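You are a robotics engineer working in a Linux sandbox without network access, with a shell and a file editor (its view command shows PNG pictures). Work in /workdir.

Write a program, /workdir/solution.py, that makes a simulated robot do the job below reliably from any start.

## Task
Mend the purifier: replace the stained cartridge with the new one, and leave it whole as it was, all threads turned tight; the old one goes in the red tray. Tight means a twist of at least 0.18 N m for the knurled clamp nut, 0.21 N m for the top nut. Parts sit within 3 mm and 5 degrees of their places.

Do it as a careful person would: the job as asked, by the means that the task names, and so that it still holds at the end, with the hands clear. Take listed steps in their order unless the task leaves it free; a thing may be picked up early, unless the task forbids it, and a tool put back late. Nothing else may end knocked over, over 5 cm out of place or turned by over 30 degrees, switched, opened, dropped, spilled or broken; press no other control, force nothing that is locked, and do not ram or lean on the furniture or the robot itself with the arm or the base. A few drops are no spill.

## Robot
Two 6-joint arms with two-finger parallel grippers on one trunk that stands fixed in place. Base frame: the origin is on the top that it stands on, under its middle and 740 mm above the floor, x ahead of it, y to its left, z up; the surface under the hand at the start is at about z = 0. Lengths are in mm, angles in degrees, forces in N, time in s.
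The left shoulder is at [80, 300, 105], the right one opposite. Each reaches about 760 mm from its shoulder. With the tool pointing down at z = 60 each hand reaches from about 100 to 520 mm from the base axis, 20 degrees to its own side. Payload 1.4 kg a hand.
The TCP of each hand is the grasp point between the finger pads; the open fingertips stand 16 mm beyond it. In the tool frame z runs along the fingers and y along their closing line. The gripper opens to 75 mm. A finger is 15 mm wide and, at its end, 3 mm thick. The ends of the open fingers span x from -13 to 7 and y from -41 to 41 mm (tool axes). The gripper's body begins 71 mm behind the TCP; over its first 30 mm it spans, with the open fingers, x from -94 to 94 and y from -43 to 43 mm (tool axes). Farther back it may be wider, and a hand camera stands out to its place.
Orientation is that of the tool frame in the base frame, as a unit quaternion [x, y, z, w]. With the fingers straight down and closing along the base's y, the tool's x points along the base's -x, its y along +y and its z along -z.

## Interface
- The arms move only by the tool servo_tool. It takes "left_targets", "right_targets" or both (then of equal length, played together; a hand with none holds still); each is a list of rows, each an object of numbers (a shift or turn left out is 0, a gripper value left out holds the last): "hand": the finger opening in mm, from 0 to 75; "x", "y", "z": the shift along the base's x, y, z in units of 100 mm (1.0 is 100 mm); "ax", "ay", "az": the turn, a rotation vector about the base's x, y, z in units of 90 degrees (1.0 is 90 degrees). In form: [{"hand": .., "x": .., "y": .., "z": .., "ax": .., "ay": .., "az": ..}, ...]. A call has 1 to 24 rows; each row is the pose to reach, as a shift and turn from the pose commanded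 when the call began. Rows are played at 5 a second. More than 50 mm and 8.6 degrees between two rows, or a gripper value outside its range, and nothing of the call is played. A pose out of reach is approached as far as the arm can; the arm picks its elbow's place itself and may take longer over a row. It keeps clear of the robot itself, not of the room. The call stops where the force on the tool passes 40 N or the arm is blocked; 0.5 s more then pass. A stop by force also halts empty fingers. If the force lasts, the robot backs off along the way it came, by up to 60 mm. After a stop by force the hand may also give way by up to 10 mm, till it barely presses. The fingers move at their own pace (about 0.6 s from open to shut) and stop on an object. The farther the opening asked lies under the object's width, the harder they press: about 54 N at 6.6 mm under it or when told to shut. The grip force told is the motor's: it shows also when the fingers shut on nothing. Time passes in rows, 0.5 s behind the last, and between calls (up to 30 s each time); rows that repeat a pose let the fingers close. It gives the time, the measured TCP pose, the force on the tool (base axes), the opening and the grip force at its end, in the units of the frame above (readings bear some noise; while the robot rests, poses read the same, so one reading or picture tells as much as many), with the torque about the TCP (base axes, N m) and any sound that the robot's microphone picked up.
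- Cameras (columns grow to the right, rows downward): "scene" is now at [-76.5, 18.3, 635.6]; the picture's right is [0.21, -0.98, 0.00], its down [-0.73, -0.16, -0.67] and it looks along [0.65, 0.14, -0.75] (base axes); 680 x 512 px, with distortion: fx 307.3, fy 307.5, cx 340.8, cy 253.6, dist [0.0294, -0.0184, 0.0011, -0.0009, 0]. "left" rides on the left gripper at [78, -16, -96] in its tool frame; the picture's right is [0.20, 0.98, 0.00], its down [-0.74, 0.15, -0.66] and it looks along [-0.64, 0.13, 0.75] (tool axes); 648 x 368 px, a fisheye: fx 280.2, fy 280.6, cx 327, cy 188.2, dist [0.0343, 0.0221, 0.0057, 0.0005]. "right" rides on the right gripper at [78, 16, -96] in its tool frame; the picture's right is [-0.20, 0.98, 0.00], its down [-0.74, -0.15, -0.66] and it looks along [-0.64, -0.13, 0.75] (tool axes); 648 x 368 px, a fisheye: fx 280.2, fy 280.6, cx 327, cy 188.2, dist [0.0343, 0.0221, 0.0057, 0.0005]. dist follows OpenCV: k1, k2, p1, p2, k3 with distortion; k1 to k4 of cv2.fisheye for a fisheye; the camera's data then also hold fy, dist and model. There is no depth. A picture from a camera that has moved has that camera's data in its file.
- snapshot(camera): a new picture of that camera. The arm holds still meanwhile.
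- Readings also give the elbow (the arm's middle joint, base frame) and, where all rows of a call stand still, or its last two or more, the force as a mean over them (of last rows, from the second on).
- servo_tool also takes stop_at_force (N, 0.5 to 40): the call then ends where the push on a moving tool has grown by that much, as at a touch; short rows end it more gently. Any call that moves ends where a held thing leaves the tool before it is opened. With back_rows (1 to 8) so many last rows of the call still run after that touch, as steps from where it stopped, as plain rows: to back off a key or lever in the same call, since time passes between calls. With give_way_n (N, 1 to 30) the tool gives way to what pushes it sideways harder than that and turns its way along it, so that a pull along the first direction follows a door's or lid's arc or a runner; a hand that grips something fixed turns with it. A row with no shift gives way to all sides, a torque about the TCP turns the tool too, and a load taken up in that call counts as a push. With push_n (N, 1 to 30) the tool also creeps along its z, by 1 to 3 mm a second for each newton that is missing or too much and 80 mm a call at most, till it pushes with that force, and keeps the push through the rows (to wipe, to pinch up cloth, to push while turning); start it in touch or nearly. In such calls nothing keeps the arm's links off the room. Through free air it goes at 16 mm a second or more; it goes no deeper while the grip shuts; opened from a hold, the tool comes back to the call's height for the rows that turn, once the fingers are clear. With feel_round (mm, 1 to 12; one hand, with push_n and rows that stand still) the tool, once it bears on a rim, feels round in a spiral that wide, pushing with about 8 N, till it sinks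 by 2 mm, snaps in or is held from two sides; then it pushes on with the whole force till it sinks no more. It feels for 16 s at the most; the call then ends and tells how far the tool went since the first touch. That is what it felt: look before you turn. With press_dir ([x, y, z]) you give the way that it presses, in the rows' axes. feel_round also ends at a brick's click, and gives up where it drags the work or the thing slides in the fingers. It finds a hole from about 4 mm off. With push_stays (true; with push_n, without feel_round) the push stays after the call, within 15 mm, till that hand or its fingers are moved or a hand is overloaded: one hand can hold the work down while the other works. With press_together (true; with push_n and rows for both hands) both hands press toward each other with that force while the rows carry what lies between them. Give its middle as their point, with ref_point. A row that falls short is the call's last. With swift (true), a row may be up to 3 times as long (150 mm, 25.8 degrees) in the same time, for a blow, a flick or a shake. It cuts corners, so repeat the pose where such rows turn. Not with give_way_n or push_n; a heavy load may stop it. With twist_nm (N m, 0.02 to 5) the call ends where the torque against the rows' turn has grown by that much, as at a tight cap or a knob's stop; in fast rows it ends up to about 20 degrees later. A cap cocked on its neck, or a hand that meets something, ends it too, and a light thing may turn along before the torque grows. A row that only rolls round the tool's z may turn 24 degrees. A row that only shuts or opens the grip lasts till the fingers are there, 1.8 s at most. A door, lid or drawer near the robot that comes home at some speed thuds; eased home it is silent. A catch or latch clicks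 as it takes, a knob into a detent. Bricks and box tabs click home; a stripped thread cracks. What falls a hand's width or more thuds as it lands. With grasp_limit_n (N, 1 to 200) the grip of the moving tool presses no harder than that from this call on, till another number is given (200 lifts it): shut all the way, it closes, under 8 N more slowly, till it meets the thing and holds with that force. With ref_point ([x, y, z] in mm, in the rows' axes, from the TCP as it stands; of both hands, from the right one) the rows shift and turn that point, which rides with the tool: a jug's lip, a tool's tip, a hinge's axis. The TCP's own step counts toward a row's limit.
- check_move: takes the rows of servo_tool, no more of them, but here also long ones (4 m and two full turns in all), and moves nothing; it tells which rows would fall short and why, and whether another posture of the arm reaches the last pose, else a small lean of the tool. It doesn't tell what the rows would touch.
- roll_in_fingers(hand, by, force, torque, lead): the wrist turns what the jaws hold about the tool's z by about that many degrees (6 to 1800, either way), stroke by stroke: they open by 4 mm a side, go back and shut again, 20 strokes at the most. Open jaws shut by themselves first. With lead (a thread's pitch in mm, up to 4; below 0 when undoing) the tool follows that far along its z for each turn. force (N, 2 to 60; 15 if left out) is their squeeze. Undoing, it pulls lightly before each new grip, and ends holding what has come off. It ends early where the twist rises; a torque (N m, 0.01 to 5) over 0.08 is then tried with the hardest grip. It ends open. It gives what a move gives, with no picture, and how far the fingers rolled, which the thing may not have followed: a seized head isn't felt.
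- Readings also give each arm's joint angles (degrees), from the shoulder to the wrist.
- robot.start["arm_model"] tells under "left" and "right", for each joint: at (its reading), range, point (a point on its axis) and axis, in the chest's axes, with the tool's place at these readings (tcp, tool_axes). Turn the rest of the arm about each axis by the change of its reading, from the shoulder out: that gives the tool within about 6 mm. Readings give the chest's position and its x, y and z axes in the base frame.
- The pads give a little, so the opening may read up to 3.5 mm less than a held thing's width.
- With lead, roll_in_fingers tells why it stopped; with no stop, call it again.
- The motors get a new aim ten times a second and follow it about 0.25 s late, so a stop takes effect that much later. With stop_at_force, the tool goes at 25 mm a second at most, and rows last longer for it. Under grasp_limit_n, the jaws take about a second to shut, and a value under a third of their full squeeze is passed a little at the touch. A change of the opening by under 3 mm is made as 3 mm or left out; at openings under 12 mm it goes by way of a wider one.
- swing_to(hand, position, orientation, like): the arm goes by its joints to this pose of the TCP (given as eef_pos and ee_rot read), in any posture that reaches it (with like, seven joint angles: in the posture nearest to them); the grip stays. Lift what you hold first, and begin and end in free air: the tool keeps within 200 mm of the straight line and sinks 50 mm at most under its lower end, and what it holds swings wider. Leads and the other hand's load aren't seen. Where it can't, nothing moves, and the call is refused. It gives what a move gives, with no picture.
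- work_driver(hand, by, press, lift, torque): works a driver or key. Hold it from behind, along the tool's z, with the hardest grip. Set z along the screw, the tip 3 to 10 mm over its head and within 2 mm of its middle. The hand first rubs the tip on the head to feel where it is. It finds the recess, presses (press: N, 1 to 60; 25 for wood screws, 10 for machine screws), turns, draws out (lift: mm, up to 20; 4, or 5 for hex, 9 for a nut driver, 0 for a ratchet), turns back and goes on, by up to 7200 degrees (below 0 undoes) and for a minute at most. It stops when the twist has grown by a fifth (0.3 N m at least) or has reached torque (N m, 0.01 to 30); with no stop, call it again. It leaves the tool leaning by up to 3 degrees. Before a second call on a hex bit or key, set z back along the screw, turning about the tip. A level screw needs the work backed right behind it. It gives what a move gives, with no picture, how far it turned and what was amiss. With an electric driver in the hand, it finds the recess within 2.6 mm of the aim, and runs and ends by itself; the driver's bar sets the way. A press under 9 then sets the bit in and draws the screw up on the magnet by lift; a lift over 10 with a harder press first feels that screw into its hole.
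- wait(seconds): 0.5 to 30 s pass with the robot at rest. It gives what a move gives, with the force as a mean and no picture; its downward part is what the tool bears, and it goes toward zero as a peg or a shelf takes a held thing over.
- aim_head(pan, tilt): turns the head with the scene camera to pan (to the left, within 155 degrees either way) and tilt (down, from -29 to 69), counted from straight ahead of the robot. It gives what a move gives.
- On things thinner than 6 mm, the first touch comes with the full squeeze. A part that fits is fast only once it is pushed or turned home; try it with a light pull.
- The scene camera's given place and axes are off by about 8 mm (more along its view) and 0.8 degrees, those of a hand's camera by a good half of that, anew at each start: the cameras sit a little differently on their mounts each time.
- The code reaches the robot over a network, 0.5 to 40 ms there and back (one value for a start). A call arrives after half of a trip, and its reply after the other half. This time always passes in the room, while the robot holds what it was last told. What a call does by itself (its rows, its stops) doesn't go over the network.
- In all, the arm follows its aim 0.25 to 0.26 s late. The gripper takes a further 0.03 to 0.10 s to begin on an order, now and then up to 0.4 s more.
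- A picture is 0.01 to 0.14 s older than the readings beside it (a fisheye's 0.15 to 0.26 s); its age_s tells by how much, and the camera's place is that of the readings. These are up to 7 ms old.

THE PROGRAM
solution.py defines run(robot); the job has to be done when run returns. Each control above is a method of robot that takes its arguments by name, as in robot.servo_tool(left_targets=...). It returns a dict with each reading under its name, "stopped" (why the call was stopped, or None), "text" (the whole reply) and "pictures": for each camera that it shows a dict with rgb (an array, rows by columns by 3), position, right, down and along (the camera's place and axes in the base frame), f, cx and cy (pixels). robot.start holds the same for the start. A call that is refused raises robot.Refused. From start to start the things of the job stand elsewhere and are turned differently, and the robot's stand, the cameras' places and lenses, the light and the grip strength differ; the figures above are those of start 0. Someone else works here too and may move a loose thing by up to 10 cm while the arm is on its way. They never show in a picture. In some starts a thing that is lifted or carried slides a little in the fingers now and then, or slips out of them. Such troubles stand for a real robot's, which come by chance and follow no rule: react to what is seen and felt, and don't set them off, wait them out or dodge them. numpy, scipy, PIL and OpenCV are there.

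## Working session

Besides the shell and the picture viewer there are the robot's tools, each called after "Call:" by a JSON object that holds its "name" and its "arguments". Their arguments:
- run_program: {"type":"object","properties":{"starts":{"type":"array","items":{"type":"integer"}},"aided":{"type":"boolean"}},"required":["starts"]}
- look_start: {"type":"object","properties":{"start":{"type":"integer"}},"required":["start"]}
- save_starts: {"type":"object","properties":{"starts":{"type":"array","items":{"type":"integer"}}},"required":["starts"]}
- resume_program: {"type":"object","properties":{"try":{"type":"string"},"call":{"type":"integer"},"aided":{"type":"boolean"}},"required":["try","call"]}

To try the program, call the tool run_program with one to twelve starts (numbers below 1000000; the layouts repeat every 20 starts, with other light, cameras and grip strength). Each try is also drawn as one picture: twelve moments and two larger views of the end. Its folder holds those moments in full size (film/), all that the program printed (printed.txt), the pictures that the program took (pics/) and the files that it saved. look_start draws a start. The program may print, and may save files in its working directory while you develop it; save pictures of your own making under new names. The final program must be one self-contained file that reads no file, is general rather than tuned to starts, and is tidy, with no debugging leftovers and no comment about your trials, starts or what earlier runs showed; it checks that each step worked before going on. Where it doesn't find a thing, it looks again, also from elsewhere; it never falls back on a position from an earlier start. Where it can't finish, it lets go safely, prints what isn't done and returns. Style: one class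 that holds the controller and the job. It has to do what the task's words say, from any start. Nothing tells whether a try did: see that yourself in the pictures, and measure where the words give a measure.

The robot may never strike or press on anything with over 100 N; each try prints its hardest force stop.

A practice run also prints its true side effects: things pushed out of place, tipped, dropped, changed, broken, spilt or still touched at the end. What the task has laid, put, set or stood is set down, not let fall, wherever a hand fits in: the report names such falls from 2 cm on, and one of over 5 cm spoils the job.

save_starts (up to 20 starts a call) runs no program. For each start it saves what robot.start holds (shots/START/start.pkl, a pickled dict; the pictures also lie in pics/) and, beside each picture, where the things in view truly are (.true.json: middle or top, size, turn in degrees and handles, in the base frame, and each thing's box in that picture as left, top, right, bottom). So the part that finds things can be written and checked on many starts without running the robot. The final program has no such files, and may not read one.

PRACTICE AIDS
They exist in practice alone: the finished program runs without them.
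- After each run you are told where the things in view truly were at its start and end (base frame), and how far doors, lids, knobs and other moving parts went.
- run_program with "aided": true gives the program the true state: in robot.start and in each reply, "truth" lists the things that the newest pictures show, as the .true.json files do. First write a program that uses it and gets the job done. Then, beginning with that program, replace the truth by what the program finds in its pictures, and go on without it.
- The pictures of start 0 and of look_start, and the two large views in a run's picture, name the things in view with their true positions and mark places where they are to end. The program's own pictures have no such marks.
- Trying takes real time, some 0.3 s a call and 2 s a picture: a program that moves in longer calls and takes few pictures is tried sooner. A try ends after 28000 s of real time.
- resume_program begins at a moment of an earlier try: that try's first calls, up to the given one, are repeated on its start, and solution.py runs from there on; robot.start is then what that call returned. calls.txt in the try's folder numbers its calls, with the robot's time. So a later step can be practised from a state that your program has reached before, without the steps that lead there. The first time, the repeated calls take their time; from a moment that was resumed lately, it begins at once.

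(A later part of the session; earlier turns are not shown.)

```bash
cd /workdir/src; cat f_class.py
```

```text
# ---------------------------------------------------------------- the job

class Mender:
    """Drives the robot through the job. A step that goes wrong raises RuntimeError and is tried again."""

    def __init__(self, robot):
        self.robot, self.reading = robot, dict(robot.start)
        self.arms = {hand: make_arm(robot.start, hand) for hand in HANDS}
        self.aims = {hand: self.read_pose(hand) for hand in HANDS}
        self.purifier = self.tray = self.board = self.leaflet = self.held = self.dropped = self.retried = None
        self.drift = np.zeros((3, 3))
        self.stack, self.above_seat = ["old cartridge", *ORDER[1:]], 0.0
        self.loose, self.fitted, self.missed = {}, [], []
        self.spots, self.margins = np.zeros((0, 3)), np.zeros(0)
        self.surveyed, self.mapped, self.repeats = False, False, 0

    # ------------------------------------------------------------ moving

    def call(self, control, **arguments):
        reply = getattr(self.robot, control)(**arguments)
        self.reading.update(reply)
        for hand, arm in self.arms.items():
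            track_joints(arm, np.array(self.reading[hand + "_joint angles"])[JOINTS])
        return reply

    def read_pose(self, hand):
        result = pose(self.reading[hand + "_eef_pos"])
        result[:3, :3] = Rotation.from_quat(self.reading[hand + "_ee_rot"]).as_matrix()
        return result

    def opening(self, hand):
        return self.reading[hand + "_gripper_width"]

    def load_of(self, hand):
        return self.held if self.held and self.held.hand == hand else None

    def tool(self, hand):
        """Where the hand truly is, as far as known."""
        arm, read = self.arms[hand], self.read_pose(hand)
        return nudged(read, true_tool(arm, arm.joints).error, read[:3, 3])

    def play(self, hand, targets, openings=None, touching=False, **options):
        """Pass through these true poses, one a row; openings maps rows to finger openings.

        A hand that is touching something is off its aim, so its rows count from the aim, not the reading."""
        arm, joints = self.arms[hand], self.arms[hand].joints
        aims = []
        for target in targets:
            joints = solve_joints(arm, target, joints, margin=-3)
            if joints is None:
                raise RuntimeError(f"the {hand} hand can't reach")
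            aims.append(nudged(target, -true_tool(arm, joints).error, target[:3, 3]))
        origin = self.aims[hand] if touching else self.read_pose(hand)
        for first in range(0, len(aims), 24):
            rows = []
            for index, aim in enumerate(aims[first:first + 24], first):
                change = np.r_[(aim[:3, 3] - origin[:3, 3]) / 100, turn_of(aim @ inv(origin)) / 90]
                rows.append(dict(zip(("x", "y", "z", "ax", "ay", "az"), change.tolist())))
                if openings and index in openings:
                    rows[-1]["hand"] = float(openings[index])
            reply = self.call("servo_tool", **{hand + "_targets": rows}, **options)
            origin = self.aims[hand] = self.read_pose(hand) if reply["stopped"] else aim
            self.check_hold(hand, reply["stopped"] or "")
            if reply["stopped"]:
                return reply["stopped"]
        return None

    def check_hold(self, hand, stop):
        held = self.load_of(hand)
        if held and ("left the tool" in stop or self.opening(hand) < PARTS[held.name].width - 5):
            self.held, self.dropped = None, Record(name=held.name, hand=hand, pose=self.tool(hand) @ held.grip)
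            raise RuntimeError(f"the {held.name} slipped out of the fingers")

    def slide(self, hand, target, step=25.0, **options):
        """Go straight to the target by so many mm a row."""
        return self.play(hand, [*steps_between(self.tool(hand), target, step, 6), target], **options)

    def lift(self, hand, height):
        """Go straight up by this much, or as far as the arm reaches."""
        arm, tool = self.arms[hand], self.tool(hand)
        while height > 0 and solve_joints(arm, lifted(tool, height), arm.joints, margin=-1) is None:
            height -= 4
        return self.slide(hand, lifted(tool, max(height, 0)), 12)

    def settle(self, hand, target, tolerance=0.6):
        """Go straight to the target through free air, and make up for the arm's sag."""
        for _ in range(3):
            miss = inv(target) @ self.tool(hand)
            if norm(miss[:3, 3]) < tolerance and norm(turn_of(miss)) < tolerance:
                break
            if self.slide(hand, target):
                raise RuntimeError(f"the {hand} hand was stopped")

    def trim(self, hand, axes=1):
        """Let the free hand's later aims make up for half of its present miss along and about these axes."""
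        aim, read = self.aims[hand], self.read_pose(hand)
        miss = np.r_[read[:3, 3] - aim[:3, 3], turn_of(read @ inv(aim))]
        self.aims[hand] = nudged(aim, np.clip(miss, -2, 2) * axes / 2, aim[:3, 3])

    def set_fingers(self, hand, opening, **options):
        self.call("servo_tool", **{hand + "_targets": [{"hand": float(opening)}]}, **options)

    def obstacles(self, hand, ignored=()):
        """What this hand must keep clear of; ignored may name loose parts, the "stack" and the "tray"."""
        other = self.tool("right" if hand == "left" else "left")
        things = [(np.eye(4), MAST), (other, [box([-95, -65, -230], [110, 65, 15], None)]),
                  (pose(self.arms[hand].base), ARM_BASE)]
        things += [(placed, PARTS[name].solids) for name, placed in self.loose.items() if name not in ignored]
        if self.purifier is not None:
            tower = [] if "stack" in ignored else [cylinder(30, 0, self.purifier_top(), None)]
            things.append((self.purifier, [FOOT, *SPOUTS, *tower]))
        if self.tray is not None and "tray" not in ignored:
            things.append((self.tray, TRAY))
        if self.board is not None:
            things.append((self.board, BOARD))
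        if self.leaflet is not None:
            things.append((self.leaflet, BEHIND_LEAFLET))
        return things

    def room(self, hand, tools, opening, ignored=(), load=None):
        """For each pose, the gap between the hand with its load and the things round it."""
        fingers, body = hand_spheres(self.arms[hand], opening)
        spheres = np.vstack([fingers, body])
        if load:
            points = moved(load.grip, np.vstack([solid.core[::6] for solid in PARTS[load.name].solids]))
            spheres = np.vstack([spheres, np.c_[points, np.zeros(len(points))]])
        above_table = clearances(tools, body, [(np.eye(4), [box([-900, -900, -500], [900, 900, 8], None)])])
        return np.minimum(clearances(tools, spheres, self.obstacles(hand, ignored)), above_table)

    def waypoints(self, hand, tool, joints, height, draw_in):
        """Joint angles that rise from this pose toward the height, and then perhaps draw the hand in."""
        arm, points = self.arms[hand], [joints]
        for rise in np.arange(20, height - tool[2, 3] + 20, 20):
            higher = solve_joints(arm, lifted(tool, rise), points[-1])
            if higher is None:
                break
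            points = [joints, higher]
        if draw_in:
            outward = tool[:3, 3] * [1, 1, 0] - arm.base
            place = arm.base + unit(outward) * np.clip(norm(outward), 260, 330) + height * UP
            points.append(solve_joints(arm, hand_pose(place, bearing(outward), 38)))
        return [point for point in points if point is not None]

    def leave_rod(self, hand):
        """If the fingers or their load are round the rod, lift them straight off it."""
        for _ in range(4):
            tool = self.tool(hand)
            if self.purifier is None or norm(tool[:2, 3] - self.purifier[:2, 3]) > 35:
                return
            lowest = self.underside() if self.load_of(hand) else tool[2, 3] - 18
            rise = self.purifier_top() + 10 - lowest
            if rise < 6:
                return
            if self.lift(hand, rise):
                break
        raise RuntimeError(f"the {hand} hand is caught on the rod")

    def purifier_top(self):
        return 152 + self.above_seat if "top nut" in self.stack else ROD_TIP

    def travel(self, hand, goal, opening=None):
        """Go to the goal by the lowest route that keeps clear of everything."""
        self.leave_rod(hand)
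        arm, start = self.arms[hand], self.tool(hand)
        end = solve_joints(arm, goal, margin=0)
        if end is None:
            raise RuntimeError(f"the {hand} hand can't reach")
        load, routes = self.load_of(hand), []
        for height, draw_in in ROUTES[2 * (self.repeats % 3):]:
            route = self.waypoints(hand, start, arm.joints, height, draw_in)
            route += self.waypoints(hand, goal, end, height, draw_in)[::-1]
            tools = [start] + [tool for a, b in zip(route, route[1:]) for tool in joint_steps(arm, a, b, 15, 8)]
            gaps = self.room(hand, tools, max(opening or 0, self.opening(hand)), load=load)
            way = np.r_[0, np.cumsum([norm(b[:3, 3] - a[:3, 3]) for a, b in zip(tools, tools[1:])])]
            wanted = np.minimum(28, np.minimum(gaps[0] + 0.15 * way, gaps[-1] + 0.15 * (way[-1] - way)))
            routes.append((np.min(gaps - wanted), route))
            if routes[-1][0] > -2:
                break
        _, route = max(routes, key=lambda option: option[0])
        tools = [tool for a, b in zip(route, route[1:]) for tool in joint_steps(arm, a, b, 25 if load else 40, 7.5)]
        if self.play(hand, [*tools, goal], None if opening is None else {0: opening}):
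            raise RuntimeError(f"the {hand} hand was stopped on its way")
        self.settle(hand, goal, 3.0)
        if norm(self.tool(hand)[:3, 3] - goal[:3, 3]) > 8:
            raise RuntimeError(f"the {hand} hand fell short")

    def lookout(self, hand, azimuth=10.0, turn=0.0, reach=215.0):
        """A pose above everything from which the hand's camera overlooks the table."""
        arm = self.arms[hand]
        place = moved(pose(arm.base, [0, 0, arm.side * azimuth]), [reach, 0, 190])
        return hand_pose(place, arm.side * (azimuth + turn), 16 + (reach - 215) / 15)

    def rest(self, hand):
        if norm(self.tool(hand)[:3, 3] - self.lookout(hand)[:3, 3]) > 30:
            self.travel(hand, self.lookout(hand), None if self.load_of(hand) else 75)

    # ------------------------------------------------------------ seeing

    def look(self, camera):
        picture = self.call("snapshot", camera=camera)["pictures"][camera]
        if camera == "scene":
            return make_view(picture, given_pose(picture))
        tool = self.tool(camera)
        return make_view(picture, tool @ self.arms[camera].mount, tool, self.opening(camera))

    def calibrate(self, hand):
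        """Find how the camera sits on the hand from where the fingers show in its picture."""
        arm, fits = self.arms[hand], []
        for opening in (75, 45, 60):
            self.set_fingers(hand, opening)
            view = self.look(hand)
            edges = finger_edges(view)
            prior = spread([2.5, 2.5, 6], 0.3, view.pose)
            fit = fit_edges(view, lambda *_: edges, view.tool, prior, view.pose[:3, 3], (24, 12, 12, 8, 5, 3, 2, 2))
            if fit.support > 0.7:
                fits.append(inv(fit.pose) @ view.pose)
        if not fits:
            raise RuntimeError(f"the {hand} camera doesn't show the fingers")
        change = np.mean([np.r_[fit[:3, 3] - arm.mount[:3, 3], turn_of(fit @ inv(arm.mount))] for fit in fits], 0)
        arm.mount = nudged(arm.mount, change, arm.mount[:3, 3])

    def purifier_solids(self):
        """The solids of the purifier as it stands; a topmost part that is off its seat is left out."""
        names = self.stack[:-1] if self.above_seat else self.stack
        if "housing" in self.stack:
            return FRAME[:2] + FRAME[4:] + [solid for name in names[3:] for solid in seated(name)]
        return FRAME + [solid for name in names for solid in seated(name)]

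    def screens(self, view, ignored=()):
        """The known things that may hide others in this view."""
        things = [(placed, PARTS[name].solids) for name, placed in self.loose.items() if name not in ignored]
        if self.purifier is not None and "stack" not in ignored:
            things.append((self.purifier, self.purifier_solids()))
        if self.leaflet is not None:
            things.append((self.leaflet, LEAFLET))
        if self.held and self.held.name not in ignored:
            things.append((self.tool(self.held.hand) @ self.held.grip, PARTS[self.held.name].solids))
        return things

    def sight_purifier(self, hand, view):
        """Correct the arm's error, the view's pose and the purifier's drift by where the purifier shows.

        Gives the number of edge points that agree, or 0 if it isn't made out."""
        arm, foot = self.arms[hand], self.purifier[:3, 3]
        arm.doubt[-6:-3, -6:-3] += BACKLASH ** 2 * np.eye(3)
        slopes, drifts = true_tool(arm, arm.joints).slopes, np.eye(6)[:, [0, 1, 5]]
        drifts[:3, 2] = np.radians(np.cross(UP, view.tool[:3, 3] - foot))
        prior = slopes @ arm.doubt @ slopes.T + drifts @ self.drift @ drifts.T
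        reach = 60 if np.trace(prior[:3, :3]) > 40 else 16
        screens = [screen for screen in self.screens(view, ["stack"])
                   if norm(screen[0][:2, 3] - view.pose[:2, 3]) < norm(foot[:2] - view.pose[:2, 3]) + 60]
        fit = fit_body(view, self.purifier_solids(), self.purifier, prior, screens, view.tool[:3, 3],
                       (reach, 12, 8, 5, 3, 2, 2))
        if fit.support < 0.5 or fit.count < (25 if fit.support > 0.7 and reach < 20 else 50):
            return 0
        correction, arm.doubt = share_of(fit, prior, -slopes, arm.doubt)
        (x, y, yaw), self.drift = share_of(fit, prior, drifts, self.drift)
        arm.error += correction
        self.purifier = nudged(self.purifier, np.array([x, y, 0, 0, 0, yaw]), foot)
        view.tool = self.tool(hand)
        view.pose = view.tool @ arm.mount
        return fit.count

    def spot_on_rod(self, name, view):
        """Whether the view shows the part on top of the others on the rod; notes how far above its seat."""
        size, usable = PARTS[name], open_pixels(view, self.screens(view, ["stack", name]))
        seat, found = self.purifier @ pose((size.seat + size.height / 2) * UP), []
        for height in (0, *np.subtract(size.ledges, size.seat)):
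            fit = fit_body(view, size.solids, lifted(seat, height), spread([1, 1, 3], 1), [(self.purifier, FRAME)])
            likeness = resemblance(view, size.solids, fit.pose, usable)
            found.append((fit.support * (0.3 + 0.7 * likeness), fit.pose[2, 3] - seat[2, 3]))
        score, height = max(found)
        if score > 0.3:
            self.above_seat = height
        return score > 0.3

    def measure_grip(self, view):
        """Find how the held part now sits in the fingers."""
        held, size = self.held, PARTS[self.held.name]
        pivot, fits = moved(view.tool, GRIP_POINT), []
        for swing, doubt, reach in ((0, 1.5, 6), (0, 1.5, 20), (0, 8, 20), (-15, 8, 20), (15, 8, 20), (-35, 10, 20),
                                    (35, 10, 20)):
            start = nudged(view.tool @ held.grip, np.r_[0, 0, 0, swing * view.tool[:3, 1]], pivot)
            prior = spread([4, 1, 4], [1, doubt, 1], view.tool)
            fits.append(fit_body(view, size.solids, start, prior, (), pivot, (reach, min(reach, 9), 6, 4, 3, 2, 2)))
            if fits[-1].support > 0.8:
                break
        best = max(fits, key=lambda fit: fit.support * fit.count * (1 - norm(fit.change[3:]) / 100))
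        if best.support > 0.4:
            held.grip = inv(view.tool) @ pose(HELD_DEPTH * unit(best.pose[:3, 3] - view.pose[:3, 3])) @ best.pose
        return best.support > 0.4

    def floor_at(self, point):
        """The height of what a thing would rest on here; None off the table, in the robot or behind the leaflet."""
        point = point * [1, 1, 0]
        posts = [np.zeros(3), *(arm.base for arm in self.arms.values())]
        if not (-120 < point[0] < 660 and abs(point[1]) < 700) or norm(posts - point, axis=1).min() < 65:
            return None
        if self.leaflet is not None and BEHIND_LEAFLET[0].distance(moved(inv(self.leaflet), point)) < -10:
            return None
        if self.purifier is not None and FOOT.distance(moved(inv(self.purifier), point + 11 * UP)) < 0:
            return 23.0
        return 2.0

    def spot_part(self, name, view, least=0.45):
        """Look for a loose part in this view and note where it is; least is the lowest score that counts."""
        size, last = PARTS[name], self.loose.get(name)
        fits = find_body(view, size.solids, stances_of(name), self.floor_at, self.screens(view, [name]), last)
        for fit in fits:
            if size.height < 2 * size.radius and abs(fit.pose[2, 2]) < 0.7:
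                fit.score *= 0.8
            elif last is not None and norm(fit.pose[:3, 3] - last[:3, 3]) < 10:
                fit.score += 0.15
            fit.score -= 0.15 * sum(norm(fit.pose[:2, 3] - place[:2]) < 30 for place in self.missed)
        fit = max((fit for fit in fits if fit.support > 0.55), key=lambda fit: fit.score, default=None)
        if fit is None or fit.score < least:
            return False
        middle, axis = fit.pose[:3, 3], fit.pose[:3, 2]
        if abs(axis[2]) > 0.7:
            self.loose[name] = pose(middle)
        else:
            axis = -axis if last is not None and axis @ last[:3, 2] < 0 else axis
            self.loose[name] = pose(middle, [0, 0, bearing(axis)]) @ pose(turn=[0, 90, 0])
        return True

    def find_flat(self, solids, view, last=None):
        """The pose of a thing that stands flat on the table, or None."""
        fits = find_body(view, solids, FLAT_STANCES, self.floor_at, self.screens(view), last)
        if not fits or fits[0].score < 0.55:
            return None
        return pose(fits[0].pose[:3, 3] * [1, 1, 0], [0, 0, bearing(fits[0].pose[:3, 0])])

    def spot_tray(self, view):
        found = self.find_flat(TRAY, view, self.tray)
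        self.tray = self.tray if found is None else found
        return found is not None

    def spot_purifier(self, view):
        solids = [solid for name in self.stack[3:] for solid in seated(name)][::-1] + [FOOT]
        if "top nut" not in self.stack:
            solids = self.purifier_solids()
        fits = find_body(view, solids, FLAT_STANCES, lambda point: self.floor_at(point) and 2.0)
        if not fits or fits[0].score < 0.55:
            return False
        self.purifier = pose(fits[0].pose[:3, 3] * [1, 1, 0], [0, 0, bearing(fits[0].pose[:3, 0])])
        return True

    def viewpoints(self):
        """Views of the table from one place after another."""
        free = [hand for hand in HANDS if not self.load_of(hand)]
        for hand in free:
            self.rest(hand)
        yield from (self.look(camera) for camera in ("scene", *free))
        for pan in (25, -25, 0):
            self.call("aim_head", pan=pan, tilt=52)
            yield self.look("scene")
        for azimuth, turn in ((-25, 0), (-50, -30), (-30, 45), (35, 15), (10, -60)):
            for hand in free:
                self.travel(hand, self.lookout(hand, azimuth, turn), 75)
                view = self.look(hand)
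                if self.purifier is not None:
                    self.sight_purifier(hand, view)
                yield view
                self.rest(hand)

    def seek(self, name, spot):
        if not any(spot(view) for view in self.viewpoints()):
            raise RuntimeError(f"the {name} is nowhere to be seen")

    def seek_part(self, name):
        """Look for a part all over the table, with less trust in the places where it has been missed."""
        if not any(self.spot_part(name, view, 0.6) for view in self.viewpoints()):
            self.missed = self.missed[:-1]
            self.seek(name, lambda view: self.spot_part(name, view))

    def seek_purifier(self, hand):
        """Find the purifier again when it isn't where it was."""
        self.seek("purifier", self.spot_purifier)
        self.drift = 200 * DRIFT
        self.face_purifier(hand)
        raise RuntimeError("the purifier was not where it was expected")

    def map_table(self):
        """Look over the table from above: where the things are, and the spots where it is bare."""
        for hand in HANDS:
            self.rest(hand)
        self.call("aim_head", pan=0, tilt=52)
        view = self.look("scene")
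        if (leaflet := find_leaflet(view)) is not None:
            self.leaflet = leaflet
        for name in self.loose if self.surveyed else ["new cartridge"]:
            self.spot_part(name, view, 0.6)
        if (board := self.find_flat(BOARD, view, self.board)) is not None:
            self.board = board
        self.spot_tray(view)
        grid = np.stack([*np.mgrid[60:561:10, -540:541:10], np.zeros((51, 109))], -1)
        bare = cv2.medianBlur(bare_table(view, grid)[0].astype(np.uint8), 3)
        margins = 10 * cv2.distanceTransform(np.pad(bare, 1), cv2.DIST_L2, 5)[1:-1:2, 1:-1:2]
        self.spots, self.margins, self.mapped = grid[::2, ::2].reshape(-1, 3), margins.ravel(), True

    def survey(self):
        """Calibrate the hands and find the things of the job."""
        self.call("aim_head", pan=0, tilt=52)
        for hand in HANDS:
            if self.tool(hand)[2, 3] < 150:
                self.slide(hand, pose([-70, 0, 25]) @ self.tool(hand), 35)
            self.travel(hand, self.lookout(hand))
            self.calibrate(hand)
        self.seek("purifier", self.spot_purifier)
        self.map_table()
        if self.tray is None:
            self.seek("red tray", self.spot_tray)
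        if "new cartridge" not in self.loose:
            self.seek_part("new cartridge")
        for hand in HANDS:
            self.face_purifier(hand)
            self.rest(hand)
        self.surveyed = True

    def face_purifier(self, hand):
        """Take this hand's bearings on the purifier from a safe distance."""
        arm = self.arms[hand]
        toward = self.purifier[:3, 3] - arm.base
        for turn, back in ((0, 110), (20, 110), (-20, 60)):
            reach = np.clip(norm(toward) - back, 215, 330)
            self.travel(hand, self.lookout(hand, arm.side * bearing(toward), turn, reach))
            if self.sight_purifier(hand, self.look(hand)):
                return
        raise RuntimeError(f"the {hand} camera doesn't make out the purifier")
```

```bash
cd /workdir/src; cat g_handle.py
```

```text
    # ------------------------------------------------------------ planning

    def on_rod(self, name):
        """A place: where the part's middle is, how far it is lifted from there, and what it may be near."""
        size = PARTS[name]
        return Record(middle=self.purifier[:3, 3] + (size.seat + size.height / 2) * UP,
                      rise=ROD_TIP + 14 - size.seat, ignored=["stack", name], turning=size.lead > 0)

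    def on_table(self, name, middle):
        return Record(middle=middle, rise=PARTS[name].grip + 32, ignored=[name], turning=False)

    def in_tray(self, name):
        return Record(middle=self.tray[:3, 3] + (TRAY_FLOOR + PARTS[name].height / 2) * UP,
                      rise=55, ignored=["tray", name], turning=False)

    def swing(self, hand, name, grip, middle, heading):
        """The headings between which the hand can turn a nut here."""
        arm, ends = self.arms[hand], []
        for sense in (-1, 1):
            joints, reached = None, heading
            for trial in heading + sense * np.arange(0, 81, 8):
                tool = holding_upright(grip, middle + 10 * UP, trial)
                joints = solve_joints(arm, tool, joints, margin=4)
                if joints is None or self.room(hand, [lifted(tool, -10)], 45, ["stack", name])[0] < 10:
                    break
                reached = trial
            ends.append(reached)
        return ends

    def plan_place(self, hand, name, grip, place):
        """The best heading for having the part upright at the place: the tool's pose and a cost, or None."""
        arm, best = self.arms[hand], None
        outward = place.middle * [1, 1, 0] - arm.base
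        favoured = bearing(outward) + (0, 40, -40)[self.repeats % 3]
        for offset in sorted(range(-165, 181, 15), key=abs) if norm(outward) < 620 else []:
            if best and best.cost < abs(offset) / 10:
                break
            tool = holding_upright(grip, place.middle, favoured + offset)
            if moved(tool, [0, 0, 100])[:2] @ unit(outward)[:2] < tool[:2, 3] @ unit(outward)[:2] - 45:
                continue
            joints = solve_joints(arm, tool, margin=4)
            if joints is None or solve_joints(arm, lifted(tool, place.rise), joints) is None:
                continue
            tools = [lifted(tool, rise) for rise in np.linspace(0, place.rise, 4)]
            gap = self.room(hand, tools, wide_for(name), place.ignored).min()
            cost = abs(offset) / 10 + max(0, 30 - gap) ** 2 / 40
            if gap > 3 and (not best or cost < best.cost):
                best = Record(hand=hand, grip=grip, tool=tool, cost=cost)
        if best:
            best.cost += max(0, norm(outward) - 330) / 25
        if best and place.turning:
            first, last = self.swing(hand, name, grip, place.middle, heading_of(best.tool))
            best.cost += 2000 / (last - first + 1) - 12
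        return best

    def plan_carry(self, name, *places):
        """The hand, grip and tool pose at the first place that suit all the places best, or None."""
        options = []
        for hand in HANDS:
            for pitch in (20, 26, 32, 38, 44, 14):
                plans, cost = [], abs(pitch - 20) / 3
                for place in places:
                    if all(plans) and all(cost < option[0] for option in options):
                        plans.append(self.plan_place(hand, name, grip_of(name, pitch), place))
                        cost += plans[-1].cost if plans[-1] else np.inf
                if len(plans) == len(places) and all(plans):
                    options.append((cost, plans[0]))
        return min(options, key=lambda option: option[0])[1] if options else None

    def plan_parking(self, hand, name, grip, fetcher):
        """A bare spot of the table for the part, clear of everything and handy for the hand that fetches it."""
        size, spots = PARTS[name], self.spots
        gaps = clearances([pose(spot + 15 * UP) for spot in spots], np.zeros((1, 4)), self.obstacles(hand, [name]))
        reach = {side: norm(spots - self.arms[side].base, axis=1) for side in (hand, fetcher)}
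        costs = np.maximum(0, 100 + size.radius - gaps) / 6 + np.maximum(0, 55 - self.margins) / 2
        costs += norm(spots - self.purifier[:3, 3], axis=1) / 70
        costs += sum(np.maximum(0, np.abs(distance - 310) - 40) / 8 for distance in reach.values())
        usable = (np.minimum(gaps - 10, self.margins) > size.radius + 15) & (np.abs(reach[hand] - 340) < 160)
        best = None
        for index in [k for k in np.argsort(costs) if usable[k]][:120]:
            if best and best.cost < costs[index] + 2:
                break
            place = self.on_table(name, spots[index] + size.height / 2 * UP)
            plan = self.plan_place(hand, name, grip, place)
            if plan and (not best or plan.cost + costs[index] < best.cost):
                best = Record(place=place, tool=plan.tool, cost=plan.cost + costs[index])
        return best

    def plan_standing(self, name, fetcher):
        """A grip on a lying part from which a quarter turn about the closing line stands it up, or None."""
        size, lying, options = PARTS[name], self.loose[name], []
        for hand in HANDS:
            for down in (lying[:3, 2], -lying[:3, 2]):
                point = lying[:3, 3] - down * max(0, size.height / 2 - 16) + 2 * UP
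                for pitch in (38, 32, -42, -50, -58):
                    tool = hand_pose(point, bearing(down * pitch), pitch)
                    joints = solve_joints(self.arms[hand], tool, margin=4)
                    if joints is None or solve_joints(self.arms[hand], lifted(tool, 70), joints) is None:
                        continue
                    gap = self.room(hand, [lifted(tool, rise) for rise in (0, 25, 50)], wide_for(name), [name]).min()
                    grip = inv(tool) @ pose(lying[:3, 3], [0, 0, bearing(down)]) @ pose(turn=[0, -90, 0])
                    parking = self.plan_parking(hand, name, grip, fetcher) if gap > 3 else None
                    if parking:
                        cost = parking.cost + max(0, 30 - gap) ** 2 / 40 + np.abs(joints[4:] - [90, 0]).sum() / 30
                        options.append(Record(hand=hand, grip=grip, tool=tool, cost=cost))
        return min(options, key=lambda option: option.cost, default=None)

    # ------------------------------------------------------------ taking and setting down

    def begin(self, plan, rise, name):
        """Bring the planned hand, open, above its part; the other one makes way."""
        self.rest("right" if plan.hand == "left" else "left")
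        self.travel(plan.hand, lifted(plan.tool, rise), wide_for(name))

    def shut(self, hand, name, grip, rise):
        """Grip the part; fingers that miss it are opened and lifted clear."""
        self.set_fingers(hand, 0)
        if abs(self.opening(hand) - PARTS[name].width) > 4:
            self.set_fingers(hand, wide_for(name))
            self.lift(hand, rise)
            raise RuntimeError(f"the fingers missed the {name}")
        self.held = Record(name=name, hand=hand, grip=grip)

    def let_go(self, rise):
        """Open the fingers and lift them clear."""
        hand, name, self.held = self.held.hand, self.held.name, None
        self.set_fingers(hand, wide_for(name))
        self.lift(hand, rise)

    def miss(self, name):
        """The part is not to be had where it was thought to be: look for it again."""
        self.missed.append(self.loose[name][:3, 3])
        self.seek_part(name)

    def take(self, name, plan):
        """Close in on a loose part, looking on the way, and lift it. False if it has to be planned anew."""
        hand, planned, rise = plan.hand, self.loose[name], PARTS[name].grip + 32
        self.begin(plan, rise, name)
        for height, allowed in ((rise, 30), (0, 7)):
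            before = self.loose[name]
            if not self.spot_part(name, self.look(hand)) and height:
                self.miss(name)
                return False
            change = inv(before) @ self.loose[name]
            if norm(change[:3, 3]) > allowed or tilt_of(change) > 15:
                self.lift(hand, rise - height)
                return False
            target = self.loose[name] @ inv(planned) @ plan.tool
            if height:
                self.settle(hand, lifted(target, height), 2.0)
            self.settle(hand, target, 2.0 if height else 0.8)
        self.shut(hand, name, plan.grip, rise)
        del self.loose[name]
        self.missed = []
        self.lift(hand, rise)
        self.measure_grip(self.look(hand))
        return True

    def press_down(self, hand, target, deepest):
        """Sink to the target and on till the hand stops following; how far above the target it bears."""
        for depth in np.arange(2, deepest + 1, 4):
            self.slide(hand, lifted(target, -depth), 4, touching=depth > 2)
            height = self.tool(hand)[2, 3] - target[2, 3]
            if height + depth > 2.5:
                return height
        return -np.inf

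    def set_down(self, place, heading):
        """Stand the held part at the place, which it is already above, and let go."""
        hand, name = self.held.hand, self.held.name
        target = holding_upright(self.held.grip, place.middle, heading)
        self.settle(hand, lifted(target, 7), 1.5)
        if not -9 < self.press_down(hand, target, 12) < 6:
            self.lift(hand, place.rise)
            return False
        self.loose[name] = pose((self.tool(hand) @ self.held.grip)[:3, 3])
        self.let_go(place.rise)
        return True

    def park(self, fetcher=None):
        """Stand the held part on a bare spot of the table."""
        hand, name = self.held.hand, self.held.name
        for attempt in range(8):
            grip = self.held.grip
            plan = self.plan_parking(hand, name, grip, fetcher or hand)
            if plan is None:
                break
            self.travel(hand, lifted(plan.tool, plan.place.rise))
            view, spot = self.look(hand), plan.place.middle * [1, 1, 0]
            self.measure_grip(view)
            if attempt < 3 and tilt_of(inv(grip) @ self.held.grip) > 6:
                continue
            patch = spot + np.vstack([circle(radius, 0, 24) for radius in (10, 25, 40)])
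            bare, seen = bare_table(view, patch, self.screens(view))
            if attempt > 4 or bare.sum() >= 0.85 * seen.sum() - 2:
                if self.set_down(plan.place, heading_of(plan.tool)):
                    return
            self.margins = np.minimum(self.margins, norm(self.spots - spot, axis=1) - 20)
        raise RuntimeError(f"there is no room to set the {name} down")

    def hand_for(self, name, place):
        plan = self.plan_carry(name, place)
        if plan is None:
            raise RuntimeError(f"no hand can take the {name} to its place")
        return plan.hand

    def stand_up(self, name, destination):
        """Stand a lying part on its end."""
        fetcher = self.hand_for(name, destination)
        for _ in range(6):
            if tilt_of(self.loose[name]) < 45:
                return
            plan = self.plan_standing(name, fetcher)
            if plan is None:
                self.miss(name)
            elif self.take(name, plan):
                self.park(fetcher)
        raise RuntimeError(f"the {name} could not be stood up")

    def pick_up(self, name, destination):
        """Get a loose part upright into a hand that can take it to the destination."""
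        for _ in range(8):
            if tilt_of(self.loose[name]) > 45:
                self.stand_up(name, destination)
            source = self.on_table(name, self.loose[name][:3, 3])
            direct = self.plan_carry(name, source, destination)
            plan = direct or self.plan_carry(name, source)
            if plan is None:
                self.miss(name)
            elif self.take(name, plan):
                if direct:
                    return
                self.park(self.hand_for(name, destination))
        raise RuntimeError(f"the {name} could not be picked up")

    def discard(self):
        """Stand the held part in the red tray, or park it for a hand that can."""
        hand, name = self.held.hand, self.held.name
        for _ in range(4):
            place = self.in_tray(name)
            plan = self.plan_place(hand, name, self.held.grip, place)
            if plan is None:
                return self.park(self.hand_for(name, place))
            self.travel(hand, lifted(plan.tool, place.rise))
            view = self.look(hand)
            self.measure_grip(view)
            if not self.spot_tray(view):
                self.seek("red tray", self.spot_tray)
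            elif norm(self.in_tray(name).middle - place.middle) < 25:
                if self.set_down(self.in_tray(name), heading_of(plan.tool)):
                    return self.spot_part(name, self.look(hand)) or self.seek_part(name)
        raise RuntimeError(f"the {name} could not be set in the tray")
```

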